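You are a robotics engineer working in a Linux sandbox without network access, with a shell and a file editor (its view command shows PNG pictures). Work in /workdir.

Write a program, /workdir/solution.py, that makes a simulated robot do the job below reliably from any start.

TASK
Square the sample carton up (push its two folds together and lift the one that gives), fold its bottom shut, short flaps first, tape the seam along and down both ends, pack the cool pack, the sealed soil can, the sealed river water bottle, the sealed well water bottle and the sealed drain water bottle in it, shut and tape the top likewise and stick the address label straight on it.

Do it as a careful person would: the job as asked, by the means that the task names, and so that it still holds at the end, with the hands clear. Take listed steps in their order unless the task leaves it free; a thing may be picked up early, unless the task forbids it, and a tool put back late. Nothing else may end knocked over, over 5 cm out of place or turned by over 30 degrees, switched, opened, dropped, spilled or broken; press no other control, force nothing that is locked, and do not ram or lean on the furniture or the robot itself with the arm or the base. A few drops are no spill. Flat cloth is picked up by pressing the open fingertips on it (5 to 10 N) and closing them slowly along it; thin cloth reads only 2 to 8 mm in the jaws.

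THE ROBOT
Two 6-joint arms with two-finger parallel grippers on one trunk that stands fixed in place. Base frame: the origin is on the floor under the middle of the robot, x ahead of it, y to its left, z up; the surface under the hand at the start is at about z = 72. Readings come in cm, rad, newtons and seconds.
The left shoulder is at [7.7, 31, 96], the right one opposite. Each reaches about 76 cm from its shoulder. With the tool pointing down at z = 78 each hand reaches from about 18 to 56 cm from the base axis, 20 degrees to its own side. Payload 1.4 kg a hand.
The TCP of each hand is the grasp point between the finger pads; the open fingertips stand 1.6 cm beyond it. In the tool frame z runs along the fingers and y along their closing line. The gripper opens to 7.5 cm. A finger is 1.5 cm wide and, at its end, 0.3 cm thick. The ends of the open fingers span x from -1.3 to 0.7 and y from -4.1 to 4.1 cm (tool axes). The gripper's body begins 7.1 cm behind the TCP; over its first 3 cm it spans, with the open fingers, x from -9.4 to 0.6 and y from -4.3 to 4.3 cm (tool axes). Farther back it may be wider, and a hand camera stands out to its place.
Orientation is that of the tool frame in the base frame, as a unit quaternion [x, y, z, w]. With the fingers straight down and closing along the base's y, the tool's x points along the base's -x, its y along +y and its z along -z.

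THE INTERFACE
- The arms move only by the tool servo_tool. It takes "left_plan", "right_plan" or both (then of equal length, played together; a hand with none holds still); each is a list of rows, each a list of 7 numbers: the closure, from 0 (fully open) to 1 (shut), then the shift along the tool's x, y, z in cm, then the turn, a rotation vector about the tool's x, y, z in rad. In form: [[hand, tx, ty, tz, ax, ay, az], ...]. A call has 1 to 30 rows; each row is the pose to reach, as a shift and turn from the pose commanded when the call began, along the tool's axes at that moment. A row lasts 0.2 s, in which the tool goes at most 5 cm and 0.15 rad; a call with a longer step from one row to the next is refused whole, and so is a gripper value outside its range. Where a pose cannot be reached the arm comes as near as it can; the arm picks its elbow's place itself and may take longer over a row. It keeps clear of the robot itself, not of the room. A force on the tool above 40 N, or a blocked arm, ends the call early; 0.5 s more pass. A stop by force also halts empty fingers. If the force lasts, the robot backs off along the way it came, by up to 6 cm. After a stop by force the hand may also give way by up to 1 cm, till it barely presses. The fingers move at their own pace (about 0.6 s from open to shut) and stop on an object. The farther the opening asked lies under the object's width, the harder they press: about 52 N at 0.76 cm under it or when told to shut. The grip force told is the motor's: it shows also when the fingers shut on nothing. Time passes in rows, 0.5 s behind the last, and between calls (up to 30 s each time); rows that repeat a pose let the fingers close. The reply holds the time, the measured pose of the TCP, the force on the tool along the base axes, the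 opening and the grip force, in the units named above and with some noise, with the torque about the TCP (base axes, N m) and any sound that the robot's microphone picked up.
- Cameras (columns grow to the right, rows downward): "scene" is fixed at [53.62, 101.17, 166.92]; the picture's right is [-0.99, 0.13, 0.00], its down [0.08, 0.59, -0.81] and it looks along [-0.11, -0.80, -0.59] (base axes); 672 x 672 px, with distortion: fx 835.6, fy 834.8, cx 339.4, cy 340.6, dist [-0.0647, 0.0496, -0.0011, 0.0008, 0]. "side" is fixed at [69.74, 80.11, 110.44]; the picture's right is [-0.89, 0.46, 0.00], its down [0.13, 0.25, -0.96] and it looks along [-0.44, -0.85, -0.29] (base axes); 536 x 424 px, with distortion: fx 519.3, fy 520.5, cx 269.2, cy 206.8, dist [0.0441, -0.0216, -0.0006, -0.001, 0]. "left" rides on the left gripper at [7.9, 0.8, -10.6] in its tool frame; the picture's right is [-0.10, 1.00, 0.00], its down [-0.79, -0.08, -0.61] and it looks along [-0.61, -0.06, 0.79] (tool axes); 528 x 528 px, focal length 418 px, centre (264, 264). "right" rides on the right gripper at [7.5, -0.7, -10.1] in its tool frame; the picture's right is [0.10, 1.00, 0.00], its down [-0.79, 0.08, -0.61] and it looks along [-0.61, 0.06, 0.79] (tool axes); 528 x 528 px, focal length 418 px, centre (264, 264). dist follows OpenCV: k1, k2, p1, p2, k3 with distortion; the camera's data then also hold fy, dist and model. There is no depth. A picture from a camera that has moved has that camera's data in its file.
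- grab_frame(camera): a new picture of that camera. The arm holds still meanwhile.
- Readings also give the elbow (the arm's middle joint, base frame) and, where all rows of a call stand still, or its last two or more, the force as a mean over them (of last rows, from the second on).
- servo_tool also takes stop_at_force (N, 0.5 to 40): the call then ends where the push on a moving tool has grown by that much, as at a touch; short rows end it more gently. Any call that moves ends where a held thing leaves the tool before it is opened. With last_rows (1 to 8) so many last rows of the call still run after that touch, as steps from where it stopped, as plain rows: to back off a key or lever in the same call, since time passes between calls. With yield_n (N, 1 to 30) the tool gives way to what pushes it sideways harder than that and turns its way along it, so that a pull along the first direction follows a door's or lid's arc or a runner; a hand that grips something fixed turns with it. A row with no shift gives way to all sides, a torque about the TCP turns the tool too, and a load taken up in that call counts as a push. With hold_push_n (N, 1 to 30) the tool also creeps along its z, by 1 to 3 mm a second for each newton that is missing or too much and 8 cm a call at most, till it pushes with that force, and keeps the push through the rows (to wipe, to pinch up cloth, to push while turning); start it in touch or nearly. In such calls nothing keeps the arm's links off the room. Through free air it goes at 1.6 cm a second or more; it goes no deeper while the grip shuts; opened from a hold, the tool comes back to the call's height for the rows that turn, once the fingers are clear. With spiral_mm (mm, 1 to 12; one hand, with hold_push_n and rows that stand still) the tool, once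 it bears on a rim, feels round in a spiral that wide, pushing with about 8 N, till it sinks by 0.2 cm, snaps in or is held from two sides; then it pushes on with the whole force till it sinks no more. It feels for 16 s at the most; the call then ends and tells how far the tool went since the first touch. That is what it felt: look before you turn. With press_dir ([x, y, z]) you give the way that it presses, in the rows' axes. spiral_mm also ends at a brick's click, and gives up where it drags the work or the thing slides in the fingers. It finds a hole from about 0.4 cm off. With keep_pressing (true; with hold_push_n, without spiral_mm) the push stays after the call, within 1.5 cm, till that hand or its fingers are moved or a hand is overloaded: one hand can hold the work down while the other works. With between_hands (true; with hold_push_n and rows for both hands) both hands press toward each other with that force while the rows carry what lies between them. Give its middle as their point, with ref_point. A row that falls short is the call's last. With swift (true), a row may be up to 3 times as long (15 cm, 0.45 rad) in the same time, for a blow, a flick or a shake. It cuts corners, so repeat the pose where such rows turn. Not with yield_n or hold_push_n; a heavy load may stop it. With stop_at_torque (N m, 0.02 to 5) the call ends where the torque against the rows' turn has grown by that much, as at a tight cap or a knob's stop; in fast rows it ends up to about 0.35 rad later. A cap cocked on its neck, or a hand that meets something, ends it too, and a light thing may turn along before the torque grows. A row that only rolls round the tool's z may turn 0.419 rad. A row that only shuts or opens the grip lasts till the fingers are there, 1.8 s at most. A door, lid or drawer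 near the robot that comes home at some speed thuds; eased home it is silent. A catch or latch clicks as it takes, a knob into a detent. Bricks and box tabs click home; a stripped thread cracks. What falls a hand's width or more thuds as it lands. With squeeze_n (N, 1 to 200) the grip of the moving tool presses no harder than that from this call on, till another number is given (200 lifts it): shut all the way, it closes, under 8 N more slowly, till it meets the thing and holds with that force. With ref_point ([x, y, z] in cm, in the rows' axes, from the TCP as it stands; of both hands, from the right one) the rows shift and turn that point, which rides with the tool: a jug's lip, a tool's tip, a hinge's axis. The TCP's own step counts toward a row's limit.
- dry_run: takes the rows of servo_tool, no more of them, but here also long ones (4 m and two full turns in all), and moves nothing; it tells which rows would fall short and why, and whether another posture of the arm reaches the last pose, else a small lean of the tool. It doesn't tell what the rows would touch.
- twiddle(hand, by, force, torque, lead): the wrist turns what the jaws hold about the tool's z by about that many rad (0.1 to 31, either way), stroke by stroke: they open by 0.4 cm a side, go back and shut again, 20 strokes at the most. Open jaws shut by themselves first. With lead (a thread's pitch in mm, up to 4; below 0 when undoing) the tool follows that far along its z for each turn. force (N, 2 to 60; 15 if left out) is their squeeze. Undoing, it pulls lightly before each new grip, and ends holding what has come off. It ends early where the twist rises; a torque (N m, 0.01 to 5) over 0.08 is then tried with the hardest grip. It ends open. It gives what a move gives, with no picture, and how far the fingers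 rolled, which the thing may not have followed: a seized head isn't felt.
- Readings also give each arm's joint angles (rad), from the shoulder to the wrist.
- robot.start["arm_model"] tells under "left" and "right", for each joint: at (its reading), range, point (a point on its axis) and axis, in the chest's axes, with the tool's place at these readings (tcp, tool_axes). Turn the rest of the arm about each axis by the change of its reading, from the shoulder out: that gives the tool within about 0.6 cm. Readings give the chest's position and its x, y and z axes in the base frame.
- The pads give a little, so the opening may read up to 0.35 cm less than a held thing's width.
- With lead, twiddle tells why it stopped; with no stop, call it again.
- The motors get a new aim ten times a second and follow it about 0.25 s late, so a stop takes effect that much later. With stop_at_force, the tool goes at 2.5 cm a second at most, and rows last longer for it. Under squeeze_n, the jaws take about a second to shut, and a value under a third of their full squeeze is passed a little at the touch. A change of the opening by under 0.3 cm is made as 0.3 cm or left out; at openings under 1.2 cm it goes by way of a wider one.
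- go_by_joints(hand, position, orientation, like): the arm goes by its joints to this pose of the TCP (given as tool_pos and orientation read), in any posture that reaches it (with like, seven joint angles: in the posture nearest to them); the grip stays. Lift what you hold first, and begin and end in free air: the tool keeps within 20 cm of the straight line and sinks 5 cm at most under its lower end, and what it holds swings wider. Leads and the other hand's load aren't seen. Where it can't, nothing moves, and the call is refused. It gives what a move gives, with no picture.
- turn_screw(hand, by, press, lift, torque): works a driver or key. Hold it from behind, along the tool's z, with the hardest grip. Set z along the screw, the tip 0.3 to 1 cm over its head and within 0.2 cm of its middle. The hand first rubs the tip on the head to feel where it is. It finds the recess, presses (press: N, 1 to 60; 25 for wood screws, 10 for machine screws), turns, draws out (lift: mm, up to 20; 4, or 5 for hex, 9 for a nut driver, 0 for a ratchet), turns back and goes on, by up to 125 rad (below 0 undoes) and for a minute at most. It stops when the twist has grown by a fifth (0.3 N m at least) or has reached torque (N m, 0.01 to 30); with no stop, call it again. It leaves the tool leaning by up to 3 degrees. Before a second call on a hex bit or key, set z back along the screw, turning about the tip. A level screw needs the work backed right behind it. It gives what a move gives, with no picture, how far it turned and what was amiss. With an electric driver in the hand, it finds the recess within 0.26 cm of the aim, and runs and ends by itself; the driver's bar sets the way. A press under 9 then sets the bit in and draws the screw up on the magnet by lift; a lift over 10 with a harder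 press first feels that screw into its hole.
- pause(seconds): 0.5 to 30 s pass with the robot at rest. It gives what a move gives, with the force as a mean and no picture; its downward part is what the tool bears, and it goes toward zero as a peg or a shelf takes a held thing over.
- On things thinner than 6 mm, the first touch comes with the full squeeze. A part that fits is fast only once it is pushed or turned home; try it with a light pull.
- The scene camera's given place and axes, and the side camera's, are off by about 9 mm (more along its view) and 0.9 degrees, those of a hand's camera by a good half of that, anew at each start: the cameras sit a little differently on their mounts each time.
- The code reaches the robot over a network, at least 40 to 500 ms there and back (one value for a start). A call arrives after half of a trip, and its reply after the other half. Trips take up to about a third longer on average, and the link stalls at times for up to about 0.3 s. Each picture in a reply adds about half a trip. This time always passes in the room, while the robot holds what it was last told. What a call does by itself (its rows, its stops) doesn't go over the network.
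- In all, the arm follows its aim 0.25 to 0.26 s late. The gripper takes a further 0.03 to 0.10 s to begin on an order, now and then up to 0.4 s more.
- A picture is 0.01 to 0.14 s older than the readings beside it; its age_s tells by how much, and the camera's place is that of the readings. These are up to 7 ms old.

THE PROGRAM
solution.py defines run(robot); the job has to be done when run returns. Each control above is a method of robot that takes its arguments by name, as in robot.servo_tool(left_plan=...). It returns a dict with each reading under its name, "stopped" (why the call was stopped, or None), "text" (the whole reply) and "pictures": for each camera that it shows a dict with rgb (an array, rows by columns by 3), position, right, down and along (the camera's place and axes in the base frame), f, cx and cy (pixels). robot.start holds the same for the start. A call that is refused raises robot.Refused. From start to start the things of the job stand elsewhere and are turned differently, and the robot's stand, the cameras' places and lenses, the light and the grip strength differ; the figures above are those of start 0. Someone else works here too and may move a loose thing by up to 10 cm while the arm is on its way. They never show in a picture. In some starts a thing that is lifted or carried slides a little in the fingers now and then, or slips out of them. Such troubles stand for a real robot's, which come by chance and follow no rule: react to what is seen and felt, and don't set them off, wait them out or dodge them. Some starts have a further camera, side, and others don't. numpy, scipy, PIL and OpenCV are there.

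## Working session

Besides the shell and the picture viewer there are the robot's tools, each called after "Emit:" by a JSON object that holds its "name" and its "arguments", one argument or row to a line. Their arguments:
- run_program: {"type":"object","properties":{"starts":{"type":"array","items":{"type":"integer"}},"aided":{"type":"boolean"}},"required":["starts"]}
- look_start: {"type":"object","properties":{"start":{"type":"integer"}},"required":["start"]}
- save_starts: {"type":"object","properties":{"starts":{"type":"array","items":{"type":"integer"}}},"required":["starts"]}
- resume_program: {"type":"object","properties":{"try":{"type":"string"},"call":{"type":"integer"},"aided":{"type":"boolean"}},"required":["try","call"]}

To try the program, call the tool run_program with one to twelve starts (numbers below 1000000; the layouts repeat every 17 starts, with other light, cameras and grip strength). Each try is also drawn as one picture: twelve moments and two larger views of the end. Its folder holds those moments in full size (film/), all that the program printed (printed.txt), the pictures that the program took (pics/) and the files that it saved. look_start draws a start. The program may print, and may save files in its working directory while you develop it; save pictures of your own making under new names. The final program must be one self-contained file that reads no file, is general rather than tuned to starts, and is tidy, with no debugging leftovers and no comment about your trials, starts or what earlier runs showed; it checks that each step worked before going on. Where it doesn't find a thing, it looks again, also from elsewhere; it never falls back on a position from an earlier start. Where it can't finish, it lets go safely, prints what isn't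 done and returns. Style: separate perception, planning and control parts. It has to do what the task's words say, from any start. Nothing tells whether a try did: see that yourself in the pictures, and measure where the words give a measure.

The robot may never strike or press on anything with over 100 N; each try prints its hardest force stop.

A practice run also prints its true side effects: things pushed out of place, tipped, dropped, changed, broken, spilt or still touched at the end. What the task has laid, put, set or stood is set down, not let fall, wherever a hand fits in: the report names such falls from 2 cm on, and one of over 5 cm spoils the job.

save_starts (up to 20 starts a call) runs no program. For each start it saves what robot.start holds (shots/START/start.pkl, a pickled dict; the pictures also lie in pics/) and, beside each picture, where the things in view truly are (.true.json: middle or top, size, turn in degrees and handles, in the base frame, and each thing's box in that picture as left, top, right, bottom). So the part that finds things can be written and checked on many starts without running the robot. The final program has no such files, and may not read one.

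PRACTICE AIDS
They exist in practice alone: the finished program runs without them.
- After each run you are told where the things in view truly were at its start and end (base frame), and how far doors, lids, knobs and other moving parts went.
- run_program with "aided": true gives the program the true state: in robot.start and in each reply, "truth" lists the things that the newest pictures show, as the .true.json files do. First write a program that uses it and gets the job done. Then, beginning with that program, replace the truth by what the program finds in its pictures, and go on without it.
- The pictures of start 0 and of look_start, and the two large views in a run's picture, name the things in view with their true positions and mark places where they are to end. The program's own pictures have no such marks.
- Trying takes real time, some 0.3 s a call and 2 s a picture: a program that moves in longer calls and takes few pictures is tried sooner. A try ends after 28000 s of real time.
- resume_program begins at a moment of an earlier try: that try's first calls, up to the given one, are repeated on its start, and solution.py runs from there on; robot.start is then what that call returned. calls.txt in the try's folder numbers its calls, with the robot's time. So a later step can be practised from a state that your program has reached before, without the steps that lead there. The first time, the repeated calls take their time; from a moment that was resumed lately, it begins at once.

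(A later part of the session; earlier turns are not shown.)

```bash
cd /workdir; ls; wc -l src/*.py; ls runs | tail -5
```

```text
dev
pics
runs
shots
solution.py
src
start0
tmp
   223 src/a_geometry.py
   143 src/b_robot.py
   277 src/b_things.py
   241 src/c_control.py
   490 src/d_perception.py
   183 src/e_planning.py
   390 src/f_motions.py
   100 src/g_gun.py
   236 src/g_layout.py
   152 src/h_items.py
   261 src/j_worker.py
   117 src/k_items.py
   162 src/l_erect.py
   170 src/m_fold.py
   218 src/n_tape.py
    86 src/o_turn.py
    83 src/p_label.py
   105 src/z_job.py
  3637 total
143_start111
143_start112
143_start114
143_start115
143_start117
```

```bash
cd /workdir; cat src/z_job.py; cat src/j_worker.py
```

```text
class Job(Labeller):
    """The whole job. Each step goes by what was last seen, so that it can be begun again after a setback."""

    TRIES = 4

    def __init__(self, robot):
        super().__init__(robot)
        self.flat_place, self.steps_done = None, 0

    def steps(self):
        return [('find everything on the table', self.survey),
                ('make room', self.make_room),
                ('square the carton up', self.open_carton),
                ('stand it up', self.stand_up),
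                ('fold the short bottom flaps', self.fold_shorts),
                ('fold the long bottom flaps', self.fold_longs),
                ('tape the bottom', self.seal),
                ('turn the box over', self.turn_over),
                ('pack the samples', self.fill_box),
                ('fold the short top flaps', self.fold_shorts),
                ('fold the long top flaps', self.fold_longs),
                ('tape the top', self.seal),
                ('take the label', self.take_label),
                ('stick the label on', self.stick_label),
                ('put the tape gun back', self.tidy_up)]

    def make_room(self):
        """Lay the gun ready, choose where to work and clear that space."""
        self.stage_gun()
        self.flat_place, self.work, self.zone = plan_layout(self.world, self.arms)
        self.clear(self.zone)
        self.park(*HANDS)

    def fill_box(self):
        self.zone = NO_SPHERES
        self.pack()

    def tidy_up(self):
        """Return the gun; if the box stands on its place, that is slid aside first."""
        world = self.world
        if clearance(world.carton.place.world(FOOTPRINT), 0.0, world.gun.solids(world.gun_home)) < 0:
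            self.work = plan_last_place(world, self.arms)
            self.centre_box()
            self.park(*HANDS)
        self.return_gun()

    def let_go(self):
        """Come out of whatever the hands were doing, put down what they hold, and park."""
        hands, world, carton = self.hands, self.world, self.world.carton
        with suppress(Setback):
            hands.relax(*HANDS)
        if self.holds_gun() and hands.gap(RIGHT) < 1:
            self.lose_gun()
        if carton is not world.flat:
            world.carton = carton.at(angles=[0] * 4)                # flaps may spring up
        try:
            for hand in (RIGHT, LEFT):
                self.withdraw(hand)
            if self.holds_gun():
                self.park(LEFT)
                self.lay_gun()
            elif any(load.weight for load in hands.loads.values()):
                self.regain(self.carry)
            self.park(*HANDS)
        finally:
            world.carton = carton

    def take_step(self, name, step):
        """Returns whether the step has worked, at once or after setbacks."""
        for attempt in range(self.TRIES):
            try:
                if attempt:
                    self.let_go()
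                if attempt and self.steps_done:
                    self.find_carton()
                if self.steps_done > 1:
                    self.check_things()
                    self.clear(self.zone)
                if self.steps_done > 7 and self.world.label_waiting and attempt < 2:
                    self.centre_box()
                step()
                return True
            except Setback as setback:
                print(f'Setback while trying to {name}: {setback}')
        return False

    def run(self):
        for name, step in self.steps()[self.steps_done:]:
            if not self.take_step(name, step):
                break
            self.steps_done += 1
        with suppress(Setback):
            self.let_go()
            if self.world.gun_home and misplacement(self.world.gun.place, self.world.gun_home) > 0.9:
                self.return_gun()
        with suppress(Setback):
            self.let_go()
        left = [name for name, _ in self.steps()[self.steps_done:]]
        print('Not done: ' + '; '.join(left) if left else 'The carton is packed, taped and labelled.')


def run(robot):
    Job(robot).run()
# =====================================================================================================
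# The job
# =====================================================================================================

OVERVIEWS = {LEFT: [((35, 42, 124), (45, 42)), ((42, 25, 124), (58, 18)), ((36, 14, 124), (38, -2))],
             RIGHT: [((20, -60, 117), (12, -54)), ((38, -38, 124), (45, -40)), ((34, -18, 122), (32, -18))]}


class Worker:
    """The robot with its senses and its map of the table: travelling, looking and finding."""

    def __init__(self, robot):
        self.hands = Hands(robot)
        self.eyes = Eyes(self.hands)
        self.world = World()
        self.arms = self.hands.arms
        self.work = None                        # where the box is worked on
        self.zone = NO_SPHERES                  # the space that is to be kept free for that
        self.last_seen = self.world.flat        # the carton, as the cameras last showed it

    # ---- travelling

    def travel(self, hand, goal, gap=None, without=()):
        """Take a hand round all obstacles to a target or a posture."""
        hands, arm, exact = self.hands, self.arms[hand], isinstance(goal, Target)
        if exact:
            goal, gap = goal if hands.loads[hand].weight else arm.within_reach(goal), goal.gap
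            goal, leeway = arm.solve(goal.pos, goal.rot)
            if leeway < -0.06:
                raise Setback('a pose is out of reach')
        now = hands.targets[hand]
        gap = now.gap if gap is None else gap
        solids, other, widest = self.world.solids(*without), hands.spheres(OTHER[hand]), max(gap, hands.gap(hand))
        route = plan_route(arm, arm.solve(now.pos, now.rot)[0], goal,
                           lambda q: room_left(arm, q, widest, solids, other=other, held=hands.loads[hand].spheres))
        hands.follow(hand, route, gap, 0.6 if hands.loads[hand].weight else 1.0)
        if exact:
            hands.settle(hand)
        else:
            hands.anchor(hand)

    def park(self, *hands):
        for hand in hands:
            if np.abs(self.hands.joints(hand) - PARKED).max() > 0.1:
                self.travel(hand, PARKED)

    def approach(self, **targets):
        """Bring hands to their targets; an arm that stands in the way is parked first."""
        for hand, target in targets.items():
            arm = self.arms[hand]
            there = arm.spheres(arm.solve(target.pos, target.rot)[0], target.gap)
            berth = 8 if hand in list(targets)[:1] else 1
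            if separation(there, WIDE_RADII, *self.hands.spheres(OTHER[hand])) < berth:
                self.park(OTHER[hand])
            self.travel(hand, target)

    def withdraw(self, hand):
        """Open a pinch and draw the hand back from whatever it touches; a load is only lifted clear."""
        hands, arm, loaded = self.hands, self.arms[hand], self.hands.loads[hand].weight
        if not loaded:
            with suppress(Stopped):
                hands.grip(hand, min(FULL_GAP, max(hands.targets[hand].gap, hands.gap(hand) + 1.6)))
        solids = self.world.solids(*[self.world.gun] * (loaded > 1), *self.world.items * (loaded > 0))
        for back, up in ((0 if loaded else 4.5, 0), (0, 6), (0, 6), (0, 6)):
            if room_left(arm, hands.joints(hand), hands.gap(hand), solids, held=hands.loads[hand].spheres) > 2.5:
                return
            goal = hands.targets[hand].backed(back).raised(up)
            if ease(arm, goal.pos[None], goal.rot[None], goal.gap, [], other=hands.spheres(OTHER[hand]))[0] > -1:
                with suppress(Setback):
                    hands.move(1.0, **{hand: goal})

    # ---- looking

    def overview(self, hand, eye, spot):
        """The easiest posture that puts a hand's camera at `eye`, looking at a spot on the table."""
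        arm, (offset, tilt) = self.arms[hand], self.eyes.mount(hand)
        line = np.array([*spot, TABLE_Z]) - eye
        rot = aim(bearing(line), np.degrees(np.arcsin(-unit(line)[2])), np.arange(0, 360, 10)) @ spin(0, -0.1) @ tilt.T
        pos = eye - rot @ offset
        q = arm.solve(pos, rot)[0]
        return q[(np.minimum(ease(arm, pos, rot, FULL_GAP, []), 4) - 0.3 * np.abs(q[:, 5])).argmax()]

    def look_at(self, hand, points, distances=(25, 38), without=(), unlike=()):
        """A picture from a viewpoint that shows as many of the points as may be, away from earlier ones."""
        arm, points = self.arms[hand], np.atleast_2d(points)
        for count, widening in ((1500, 1), (40000, (0.7, 1.3))):
            q, _, eyes = sample_views(arm, self.eyes.mount(hand), points.mean(0, keepdims=True),
                                      np.multiply(distances, widening), self.world.solids(),
                                      self.hands.spheres(OTHER[hand]), count)
            if len(q) > 7:
                break
        if not len(q):
            return None
        x, y, _ = np.moveaxis(image_points(arm, self.eyes.mount(hand), q, points), -1, 0)
        seen = (np.abs(x) < 0.6) & (y > -0.6) & (y < np.where(np.abs(x) < 0.2, 0.3, -0.1))
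        seen &= in_sight(eyes, points, self.world.solids(*without))
        score = (4 * seen.mean(1) + unit(eyes - points.mean(0))[:, 2]
                 - norm((q - self.hands.joints(hand)) * JOINT_SWEEP) / 80)
        for picture in unlike:
            score -= np.maximum(0, 1 - norm(eyes - picture.pos) / 20)
        self.travel(hand, q[score.argmax()], FULL_GAP)
        return self.eyes.take(hand)

    # ---- the first survey

    def survey(self):
        """Calibrate arms and cameras, and map the table."""
        world, pictures = self.world, []
        for views in zip(OVERVIEWS[LEFT], OVERVIEWS[RIGHT]):
            for hand, view in zip(HANDS, views):
                self.hands.follow(hand, [self.hands.joints(hand), self.overview(hand, *view)], FULL_GAP)
                pictures.append(self.eyes.take(hand))
        pictures.append(self.eyes.take('scene'))
        singles = [Survey([picture], (40, 0), 65) for picture in pictures]
        for bottle in world.bottles:
            bottle.place = consensus(bottle, singles)
        world.carton.place = Survey(pictures, (35, -5), 65).search(world.carton, np.arange(-195, -14, 6))[0]
        landmarks = [thing for thing in (world.carton, *world.bottles) if thing.place is not None]
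        sightings = self.sight_all(landmarks, pictures)
        calibrate(self.eyes, pictures, sightings)
        self.map_table(pictures)
        spots = np.vstack([world.carton.place.world(cuboid(FLAT_ENDS, (-FLAT_SIDE, FLAT_SIDE), (2,)))]
                          + [bottle.place.at(0, 0, 8.5) for bottle in world.bottles if bottle.place is not None])
        for hand in HANDS:
            self.park(OTHER[hand])
            for posture in calibration_views(self.arms[hand], self.eyes.mount(hand), spots, world.solids(),
                                             self.hands.spheres(OTHER[hand]), 6):
                self.travel(hand, posture)
                pictures.append(self.eyes.take(hand))
                sightings += self.sight_all(landmarks, pictures[-1:])
        self.park(RIGHT)
        pictures.append(self.eyes.take('scene'))
        calibrate(self.eyes, pictures, sightings + self.sight_all(landmarks, pictures[-1:]))
        for hand in HANDS:
            self.hands.adopt(hand)
        for hand in (RIGHT, LEFT, None):
            doubtful = self.map_table(pictures)
            if not doubtful:
                return
            for thing in doubtful if hand else ():
                picture = self.look_at(hand, self.outline_points(thing), (30, 45), (thing,), pictures)
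                pictures += [picture] if picture else []
                self.park(hand)
        raise Setback(f'the {doubtful[0].name} is not to be seen')

    @staticmethod
    def sight_all(things, pictures):
        sightings = [(thing, picture, sight(thing, picture)) for thing in things for picture in pictures]
        return [sighting for sighting in sightings if sighting[2] is not None]

    def map_table(self, pictures):
        """Find the table and all things on it. Returns those that don't show clearly."""
        world, survey = self.world, Survey(pictures, (35, -5), 90)
        world.table = find_table(survey)
        facing = world.table.place.yaw - 90
        cells = np.dstack([survey.points, np.full(survey.points.shape[:2], TABLE_Z)])
        allowed = world.table.inset(cells) > 0
        turns = {world.leaflet: facing + np.arange(-12, 13, 4), world.carton: facing + np.arange(-90, 90, 5)}
        doubtful = []
        for thing in [world.leaflet, world.carton, world.feeder, world.gun, *world.bottles, *world.items[:2]]:
            place, score = survey.search(thing, turns.get(thing), allowed)
            thing.place, quality = measure(thing, place, pictures)
            doubtful += [thing] * (not is_clear(score, quality))
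            for solid in thing.solids():
                allowed &= solid.distance(cells) > (5 if thing is world.gun else 0)
            if thing is world.gun:
                allowed &= ~under_beam(cells)
        return doubtful

    # ---- finding things again

    def search_near(self, thing, pictures, reach=15, turns=36):
        """Where the pictures show a thing that may have been shifted a little, and how clearly."""
        world, survey = self.world, Survey(pictures, thing.place.origin, reach + thing.radius)
        cells = np.dstack([survey.points, np.full(survey.points.shape[:2], TABLE_Z)])
        allowed = norm(cells - thing.place.origin) < reach
        allowed &= clearance(cells[..., None, :] + Z / 2, 0.0, world.solids(thing, world.carton, *world.items)) > 0
        yaws = thing.place.yaw + np.arange(-turns, turns + 1, 4) if thing.period else None
        return survey.search(thing, yaws, allowed)

    def outline_points(self, thing):
        corners = np.vstack([solid.centre + (CORNERS * solid.half) @ solid.rot.T for solid in thing.solids()])
        return corners[corners[:, 2] > min(TABLE_Z + 0.6, corners[:, 2].max()) - 0.1] + Z

    def views_of(self, thing, distances, hands=HANDS):
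        """More and more pictures of a thing: yields all that were taken so far."""
        pictures = [self.eyes.take('scene')]
        for hand in sorted(hands, key=lambda hand: norm(self.arms[hand].base - thing.place.origin)) * 2:
            picture = self.look_at(hand, self.outline_points(thing), distances, (thing,), pictures)
            if picture:
                pictures.append(picture)
                yield pictures

    def find(self, thing, hands=HANDS):
        """Measure a thing anew; from more viewpoints, and further round, as long as it doesn't show clearly."""
        for pictures in self.views_of(thing, (20 + thing.radius / 2, 32 + thing.radius / 2), hands):
            for reach, turns in ((15, 36), (24, 180)):
                fits = []
                for form in thing.forms():
                    place, score = self.search_near(form, pictures, reach, turns if form is thing else 180)
                    fits.append((score, *measure(form, place, pictures), form))
                score, place, quality, form = max(fits, key=lambda fit: fit[0] + fit[2])
                if is_clear(score, quality):
                    vars(thing).update(vars(form), place=place)
                    return
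        raise Setback(f'the {thing.name} is not to be seen')

    def check_things(self):
        """A glance from the scene camera, to follow whatever has been moved."""
        world, pictures = self.world, [self.eyes.take('scene')]
        for thing in world.loose():
            points = thing.place.world(thing.pattern[0][0])
            shown = in_sight(pictures[0].pos[None], points, world.solids(thing))[0]
            shown &= pictures[0].classes_at(points) != HIDDEN
            if shown.mean() > 0.8 and self.search_near(thing, pictures, 2, 4)[1] < 0.3:
                place, score = self.search_near(thing, pictures)
                if score > 0.5:
                    thing.place = place
                with suppress(Setback):
                    self.find(thing)

    def confirm(self, thing, *hands):
        """From where the hands wait: make sure that a thing is still in its place, and measure it once more."""
        pictures = [self.eyes.take(name) for name in ('scene', *hands)]
        (_, anywhere), (_, here) = self.search_near(thing, pictures, 12, 20), self.search_near(thing, pictures, 2, 4)
        if anywhere > max(here + 0.15, 0.3):
            raise Setback(f'the {thing.name} is not where it was')
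        return measure(thing, thing.place, pictures, 0.7)[0]

    def find_box(self, shear=6, flaps=10, hands=HANDS, or_else=()):
        """Measure the opened carton anew; its shear and its flaps may have changed by about so much."""
        world = self.world
        for pictures in self.views_of(world.carton, (36, 50), hands):
            box, quality = locate_box([world.carton, *or_else], pictures, [3, 3, 8, shear] + [flaps] * 4)
            if quality > 0.55:
                world.carton, self.last_seen = box, box.at()
                return box
        raise Setback('the carton is not to be seen as expected')

    def find_carton(self):
        """Find the carton after a setback: it may be as it was last seen, as it was to be, or in between."""
        world = self.world
        guesses = [Box(state.place, 4, lying=True) if state is world.flat else state
                   for state in (world.carton, self.last_seen)]
        world.carton, *others = guesses + [box.at(shear=40) for box in guesses if box.shear < 10]
        if not world.carton.lying and max(box.angles[FAR_SIDE] for box in guesses) > 60:
            others += world.carton.sprung()
        box = self.find_box(15 if world.carton.on_flaps else 2, 3 if world.carton.lying else 15, or_else=others)
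        if box.lying and box.shear < 9:
            world.carton = self.last_seen = world.flat
            world.flat.place = box.place
            self.find(world.flat)

    def confirm_box(self, *hands, flaps=0):
        """From where the hands wait: make sure that the carton is still in its place."""
        box = self.world.carton
        seen, _ = locate_box([box], [self.eyes.take(name) for name in ('scene', *hands)], [3, 3, 6, 0] + [flaps] * 4)
        if seen.place.distance(box.place) > 1.8 or abs(seen.place.yaw - box.place.yaw) > 7:
            raise Setback('the carton is not where it was')
        return seen
```

```bash
cd /workdir; cat src/b_things.py; cat tmp/st.py
```

```text
# =====================================================================================================
# Models of the things
# =====================================================================================================

# Classes of pixels. HIDDEN is whatever the robot covers or the picture doesn't hold.
PLAIN, TABLE, CARD, RED, GREEN, BLUE, AZURE, DARK, PALE, HIDDEN = range(10)
SEEN, DULL = frozenset(range(HIDDEN)), frozenset((PLAIN, DARK))
CORNERS = grid(*[(-1, 1)] * 3)


def cuboid(us, vs, heights):
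    return grid(us, vs, heights)


def drum(u, v, radius, heights):
    rim = radius * heading(np.arange(0, 360, 22.5)) + [u, v, 0]
    return np.vstack([rim + height * Z for height in heights])


def patch(us, vs, height, step=2.0):
    return grid(*(np.linspace(*span, 1 + math.ceil(np.ptp(span) / step)) for span in (us, vs)), [height])


def ring(u, v, radii, height):
    return np.vstack([radius * heading(np.arange(0, 360, 45) + 22.5 * i) + [u, v, height]
                      for i, radius in enumerate(radii)])


def border(us, vs, height, step=3.0):
    return np.vstack([patch(us, (v, v), height, step) for v in vs] + [patch((u, u), vs, height, step) for u in us])


class Thing:
    """A rigid thing on the table.

    pattern: groups of (points, the classes seen there), by which it is searched for.
    outlines: (convex pieces, their classes, the classes beside them), by which it is measured.
    blocks: (u range, v range, heights, rounding) that it fills.
    period: the turn that brings it onto itself; 0 if it is round.
    """

    def __init__(self, name, pattern, outlines, blocks, period):
        self.name, self.pattern, self.outlines, self.blocks, self.period = name, pattern, outlines, blocks, period
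        self.radius = max(math.hypot(np.abs(us).max(), np.abs(vs).max()) + extra for us, vs, _, extra in blocks)
        self.is_long = self.radius > 12                             # a part may lie out of sight under the robot's beam
        self.place = None

    def solids(self, place=None):
        return [Solid.on(place or self.place, *block) for block in self.blocks]

    def forms(self):
        """The thing in each of the ways in which it may rest on the table."""
        return [self]


class Item(Thing):
    """A thing to pack; the fingertips take it `grip_height` over its foot, where it is `width` wide."""

    def __init__(self, name, pattern, outlines, block, period, width, grip_height, weight):
        super().__init__(name, pattern, outlines, [block], period)
        self.width, self.grip_height, self.weight = width, grip_height, weight
        self.height, self.reach = block[2][1], max(0, block[0][1] - width / 2)


class Bottle(Item):
    """It stands and is taken by its cap; or it has fallen over, its cap along u, and is taken by its body."""

    def __init__(self, name, colour, lying=False):
        self.colour, self.lying, cap = colour, lying, drum(0, 0, 1.53, (6.15, 7.6))
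        if lying:
            cap, body = (piece[:, ::-1] + [-3.8, 0, 1.95] for piece in (cap, drum(0, 0, 1.95, (0, 5))))
            pattern = [(patch((2.7, 3.5), (-0.7, 0.7), 2.0, 0.8), {colour}),
                       (patch((-3, 0.5), (-1, 1), 2.0, 1.0), {PALE, PLAIN}),
                       (np.vstack([patch((-2, 4), (v, v), 2.0) for v in (-3.6, 3.6)]), SEEN - {colour, PALE})]
            outlines = [([cap], {colour}, {TABLE}), ([body], {PALE, PLAIN}, {TABLE})]
            super().__init__(name, pattern, outlines, ((-3.8, 3.8), (-1.95, 1.95), (0, 3.9), 0), 360, 3.9, 0.9, 0.8)
        else:
            pattern = [(ring(0, 0, (0.5, 1.0), 7.2), {colour}), (ring(0, 0, (2.9, 3.4), 7.2), SEEN - {colour})]
            outlines = [([cap], {colour}, SEEN - {colour, DARK})]
            super().__init__(name, pattern, outlines, ((0, 0), (0, 0), (0, 7.6), 1.95), 0, 3.0, 5.7, 0.8)

    def forms(self):
        other = Bottle(self.name, self.colour, not self.lying)
        other.place = self.place
        return [self, other]


def make_can():
    pattern = [(ring(0, 0, (0.8, 1.5, 2.1), 3.2), {PALE}), (ring(0, 0, (4.0, 4.6), 3.2), {TABLE})]
    outlines = [([drum(0, 0, 2.7, (3.2,))], {PALE}, SEEN - {PALE})]
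    return Item('soil can', pattern, outlines, ((0, 0), (0, 0), (0, 3.2), 2.7), 0, 5.4, 1.0, 1.0)


def make_cool_pack():
    pattern = [(patch((-4, 4), (-1.9, 1.9), 2.4, 1.3), {AZURE}),
               (border((-6.2, 6.2), (-3.9, 3.9), 2.0), SEEN - {AZURE})]
    outlines = [([cuboid((-4.7, 4.7), (-2.3, 2.3), (0, 2.4)), cuboid((-4.9, 4.9), (-2.6, 2.6), (0.5, 1.9))],
                 {AZURE}, {TABLE})]
    return Item('cool pack', pattern, outlines, ((-5.8, 5.8), (-2.6, 2.6), (0, 2.4), 0), 180, 5.2, 0.8, 1.3)


class Table:
    """The table top. A wall with a window frame stands behind it, and other furniture may stand at its sides."""

    def __init__(self, place, half):
        self.place, self.half = place, half

    def inset(self, points):
        """How far points lie within the top's edges."""
        return (self.half - np.abs(self.place.local(points)[..., :2])).min(-1)

    def surroundings(self):
        depth, width = self.half
        return [Solid.on(self.place, (depth + 3, depth + 60), (-200, 200), (-70, 150)),
                Solid.on(self.place, (min(depth, 63 - depth) - 1, depth + 9), (-200, 200), (6, 150))] + [
            Solid.on(self.place, (8 - depth, depth + 3), (side * (width + 9), side * (width + 90)), (-70, 14))
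            for side in (-1, 1)]


class Leaflet(Thing):
    """The instruction card; it faces along -v and leans back."""

    WIDTH, FOOT, HEIGHT, LEAN = 21.0, 9.65, 26.5, 30

    def __init__(self):
        def face(us, height):
            v = height * sin(self.LEAN) / cos(self.LEAN) - self.FOOT
            return patch(us, (v, v), height, 4.0)

        across = -self.WIDTH, self.WIDTH
        pattern = [(face((-19, 19), height), {PALE, CARD, PLAIN}) for height in (2.0, 10.0, 20.0)] + [
            (patch((-19, 19), (-11.5, -11.5), 0.0, 4.0), {TABLE}),
            (np.vstack([patch((u, u), (-10, 2), 0.0, 3.0) for u in (-23, 23)]), {TABLE})]
        pieces = [np.vstack([face(across, height)[[0, -1]] for height in (0, self.HEIGHT)]),
                  cuboid(across, (-self.FOOT, self.FOOT), (0.2,))]
        super().__init__('leaflet', pattern, [(pieces, {PALE, PLAIN}, {TABLE})],
                         [(across, (-self.FOOT, self.FOOT), (0, 0.4), 0), (across, (2, 7), (0, 19), 0)], 360)

    def solids(self, place=None):
        place, slope = place or self.place, self.HEIGHT / cos(self.LEAN) / 2
        rot = place.rot @ spin(0, math.radians(-self.LEAN))
        face = Solid(place.at(0, -self.FOOT) + rot @ [0, 0.3, slope], [self.WIDTH, 0.3, slope], rot)
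        return super().solids(place) + [face]


LABEL_HEIGHT, LABEL_LENGTH = 7.5, 11.4


def make_feeder():
    """The feeder, placed by its label: the label's free end points along -v."""
    pattern = [(patch((-3, 3), (-5, 3), LABEL_HEIGHT), {PALE}),
               (patch((-3, 3), (4.7, 4.7), LABEL_HEIGHT), {BLUE, AZURE}),
               (np.vstack([patch((u, u), (0, 7), LABEL_HEIGHT) for u in (-4.9, 4.9)]), DULL),
               (patch((-3, 3), (7.2, 7.2), LABEL_HEIGHT), DULL)]
    outlines = [([cuboid((-3.8, 3.8), (-5.7, 5.7), (LABEL_HEIGHT,))], {PALE, BLUE, AZURE}, DULL | {TABLE})]
    return Thing('address label', pattern, outlines, [((-6, 6), (-3.3, 8.5), (0, 7.5), 0)], 360)


GUN_MID = 2.9                                                       # height of the lying gun's middle plane
ROLLER, ROLL = np.array([14.15, -5.05, 0.0]), np.array([3.3, 0.9, 0.0])
ROLLER_RADIUS = 1.2
GUN_SPHERES = np.array(
    [[u, -1.7, 0, 1.9] for u in (-14, -11, -8, -5)]
    + [[*(ROLL + 3.2 * heading(angle) + side * Z), 2.3] for angle in range(0, 360, 45) for side in (-1, 1)]
    + [[u, v, side, 1.5] for u, v in (ROLLER[:2], (12.8, -3.2), (10.5, -3)) for side in (-1.6, 1.6)])


def make_gun():
    """The tape gun on its side; u runs from the handle to the head."""
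    pattern = [(ring(*ROLL[:2], (1.5, 3.0), 5.3), {RED}), (ring(*ROLL[:2], (4.5, 4.7), 5.3), {CARD}),
               (patch((-14, -4.5), (-1.7, -1.7), 4.2, 1.0), {RED}), (ring(*ROLLER[:2], (0.5,), 5.0), DULL),
               (np.vstack([ring(*ROLLER[:2], (2.6,), 4.0)[[0, 6, 7]], ring(*ROLL[:2], (7.0,), 4.0)[1:4]]),
                {TABLE, PALE})]
    outlines = [([drum(*ROLL[:2], 3.75, (5.3,))], {RED}, {CARD}),
                ([cuboid((-15.2, -3.5), (-2.7, -0.7), (1.5, 4.3))], {RED}, {TABLE}),
                ([drum(*ROLL[:2], 5.35, (0.5, 5.3))], {CARD}, {TABLE}),
                ([drum(*ROLLER[:2], ROLLER_RADIUS, (0.4, 5.4))], DULL, {TABLE, PALE})]
    blocks = [((-15.4, -2), (-2.8, -0.6), (0, 4.5), 0), ((3.3, 3.3), (0.9, 0.9), (0, 5.8), 5.35),
              ((8, 15.4), (-6.3, -1.5), (0, 5.6), 0)]
    return Thing('tape gun', pattern, outlines, blocks, 360)


HALF_LENGTH, HALF_WIDTH, BOARD = 11.7, 8.18, 0.36                   # of the walls' middle planes
FLAP, LONG_HINGE, SHORT_HINGE = 8.05, 5.07, 4.7                     # hinges: from the walls' middle
FLAT_ENDS, FLAT_SIDE = (-11.55, 27.6), LONG_HINGE + FLAP


def make_flat_carton():
    """The flat carton, placed by its lower long wall: folds at u = FLAT_ENDS, bottom flaps along -v."""
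    inner = (FLAT_ENDS[0] + 1.5, FLAT_ENDS[1] - 1.5), (1.5 - FLAT_SIDE, FLAT_SIDE - 1.5)
    outer = (FLAT_ENDS[0] - 1.5, FLAT_ENDS[1] + 1.5), (-1.5 - FLAT_SIDE, FLAT_SIDE + 1.5)
    pattern = [(border(*inner, 1.0, 4.0), {CARD}), (border(*outer, 0.5, 4.0), SEEN - {CARD})]
    pieces = [cuboid(FLAT_ENDS, (-LONG_HINGE, LONG_HINGE), (0, 0.7)),
              cuboid((-11.3, 11.3), (-FLAT_SIDE, FLAT_SIDE), (0, 0.36)),
              cuboid((4.7, 27.3), (-FLAT_SIDE, FLAT_SIDE), (0.9, 1.25)),
              cuboid((-11.3, 27.3), (-12.75, 12.75), (0.4, 0.8))]
    blocks = [(FLAT_ENDS, (-FLAT_SIDE, FLAT_SIDE), (0, 1.3), 0)]
    return Thing('carton', pattern, [(pieces, {CARD}, {TABLE, PLAIN, PALE})], blocks, 360)


RIGHT_END, FAR_SIDE, LEFT_END, NEAR_SIDE = SIDES = (0, 90, 180, 270)        # the walls, by the way they face


def panel(middle, along, normal, rise, low, high):
    """A sheet of board that reaches `along` to both sides and from low to high in the direction `rise`."""
    return Solid(middle + (low + high) / 2 * rise, [norm(along), BOARD / 2, (high - low) / 2],
                 np.array([unit(along), normal, rise]).T)


class Box:
    """The opened carton. It lies on a long wall, stands on its lower flaps or stands on its shut bottom."""

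    name = 'carton'

    def __init__(self, place, shear, lying=False, on_flaps=True):
        self.place, self.shear, self.lying, self.on_flaps = place, shear, lying, on_flaps
        self.angles = dict.fromkeys(SIDES, 0.0)                     # of the upper flaps; 90 is shut

    @property
    def middle(self):
        """The height of the walls' middle."""
        return FLAT_SIDE if self.on_flaps else LONG_HINGE + BOARD / 2

    @property
    def top(self):
        """The height of the upper face when it is shut."""
        return self.middle + LONG_HINGE + BOARD / 2

    @property
    def numbers(self):
        return np.array([*self.place.numbers, self.shear, *self.angles.values()])

    def like(self, numbers):
        box = Box(Place(*numbers[:3]), numbers[3], self.lying, self.on_flaps)
        box.angles = dict(zip(SIDES, numbers[4:]))
        return box

    def at(self, place=None, shear=None, angles=None):
        return self.like([*(place or self.place).numbers, shear or self.shear, *(angles or self.angles.values())])

    def sprung(self):
        """The shut box as it would be if one long flap or both had sprung up again."""
        return [self.at(angles=[87, far, 87, near]) for far, near in ((32, 90), (90, 38), (44, 44))]

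    def upright(self):
        return Box(self.place, self.shear, on_flaps=False)

    def panels(self):
        """The walls, with the lower flaps, and the upper flaps."""
        a, b, panels = HALF_LENGTH * X, HALF_WIDTH * heading(self.shear), []
        for side, middle, along in zip(SIDES, (a, b, -a, -b), (b, -a, -b, a)):
            hinge, out, angle = LONG_HINGE if side % 180 else SHORT_HINGE, np.cross(unit(along), Z), self.angles[side]
            panels += [panel(middle, along, out, Z, -hinge - (FLAP if self.on_flaps else BOARD / 2), hinge),
                       panel(middle + hinge * Z, along - 0.35 * unit(along), cos(angle) * out + sin(angle) * Z,
                             cos(angle) * Z - sin(angle) * out, 0, FLAP)]
        if not self.on_flaps:
            panels.append(panel(-LONG_HINGE * Z, a, Z, Y, -HALF_WIDTH, HALF_WIDTH))
        rot = self.place.rot @ spin(0, math.pi / 2 * self.lying)
        centre = self.place.origin + (rot @ b + BOARD / 2 * Z if self.lying else self.middle * Z)
        return [Solid(centre + rot @ solid.centre, solid.half, rot @ solid.rot) for solid in panels]

    def pieces(self):
        return [solid.centre + (CORNERS * solid.half) @ solid.rot.T for solid in self.panels()]

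    def solids(self):
        corners = self.place.local(np.vstack(self.pieces()))
        return [Solid.on(self.place, *np.c_[corners.min(0), corners.max(0)])]

    def on_flap(self, side, angle, radius, along=0.0, proud=0.0):
        """A point on an upper flap at this angle, and the way that folds the flap further."""
        out = heading(self.place.yaw + side)
        half, hinge = (HALF_WIDTH, LONG_HINGE) if side % 180 else (HALF_LENGTH, SHORT_HINGE)
        push = -cos(angle) * out - sin(angle) * Z
        return (self.place.at(0, 0, self.middle + hinge) + half * out + along * np.cross(Z, out)
                + radius * (cos(angle) * Z - sin(angle) * out) - proud * push), push


import sys,pickle,glob,time; sys.path.insert(0,'/workdir/dev')
import sol
from sol import *
from plan import why
np.set_printoptions(precision=1,suppress=True,linewidth=220)
def load(run,n=None):
    d=sorted(glob.glob(f'/workdir/runs/{run}*'))[-1]
    n=n or max(int(p.split('/')[-1][:-4]) for p in glob.glob(d+'/state/*.pkl'))
    s,T,L=pickle.load(open(f'{d}/state/{n}.pkl','rb')); j=Job.__new__(Job); j.__dict__.update(s); [setattr(t,'is_long',t.radius>12) for t in [*j.world.things(),j.world.flat] if isinstance(t,Thing)]; vars(j.eyes).setdefault('greys',{k:np.array([.04,-.09,0]) for k in j.eyes.told_mounts}); return j,T
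import json
def picture(j,path,posture=None):
    d=json.load(open(path[:-4]+'.json')); d['rgb']=cv2.imread(path)[...,::-1]; name=path[:-4].split('_')[-1]
    class R:
        Refused=Exception
        def grab_frame(s,camera): return {'pictures':{camera:d},'text':''}
    j.hands.robot=R(); return j.eyes.take(name)
import os
def frames(run):
    run=sorted(glob.glob('/workdir/runs/'+run+'*'))[-1]
    calls=[int(l.split()[0]) for l in open(run+'/calls.txt') if 'grab_frame' in l]
    fs=[f for f in sorted(glob.glob(run+'/pics/*.png'),key=lambda f:int(os.path.basename(f).split('_')[0])) if '/000_' not in f]
    return dict(zip(calls[len(calls)-len(fs):],fs))
def proj(p,P):
    px=p.project(P); return px[0] if isinstance(px,tuple) else px
```

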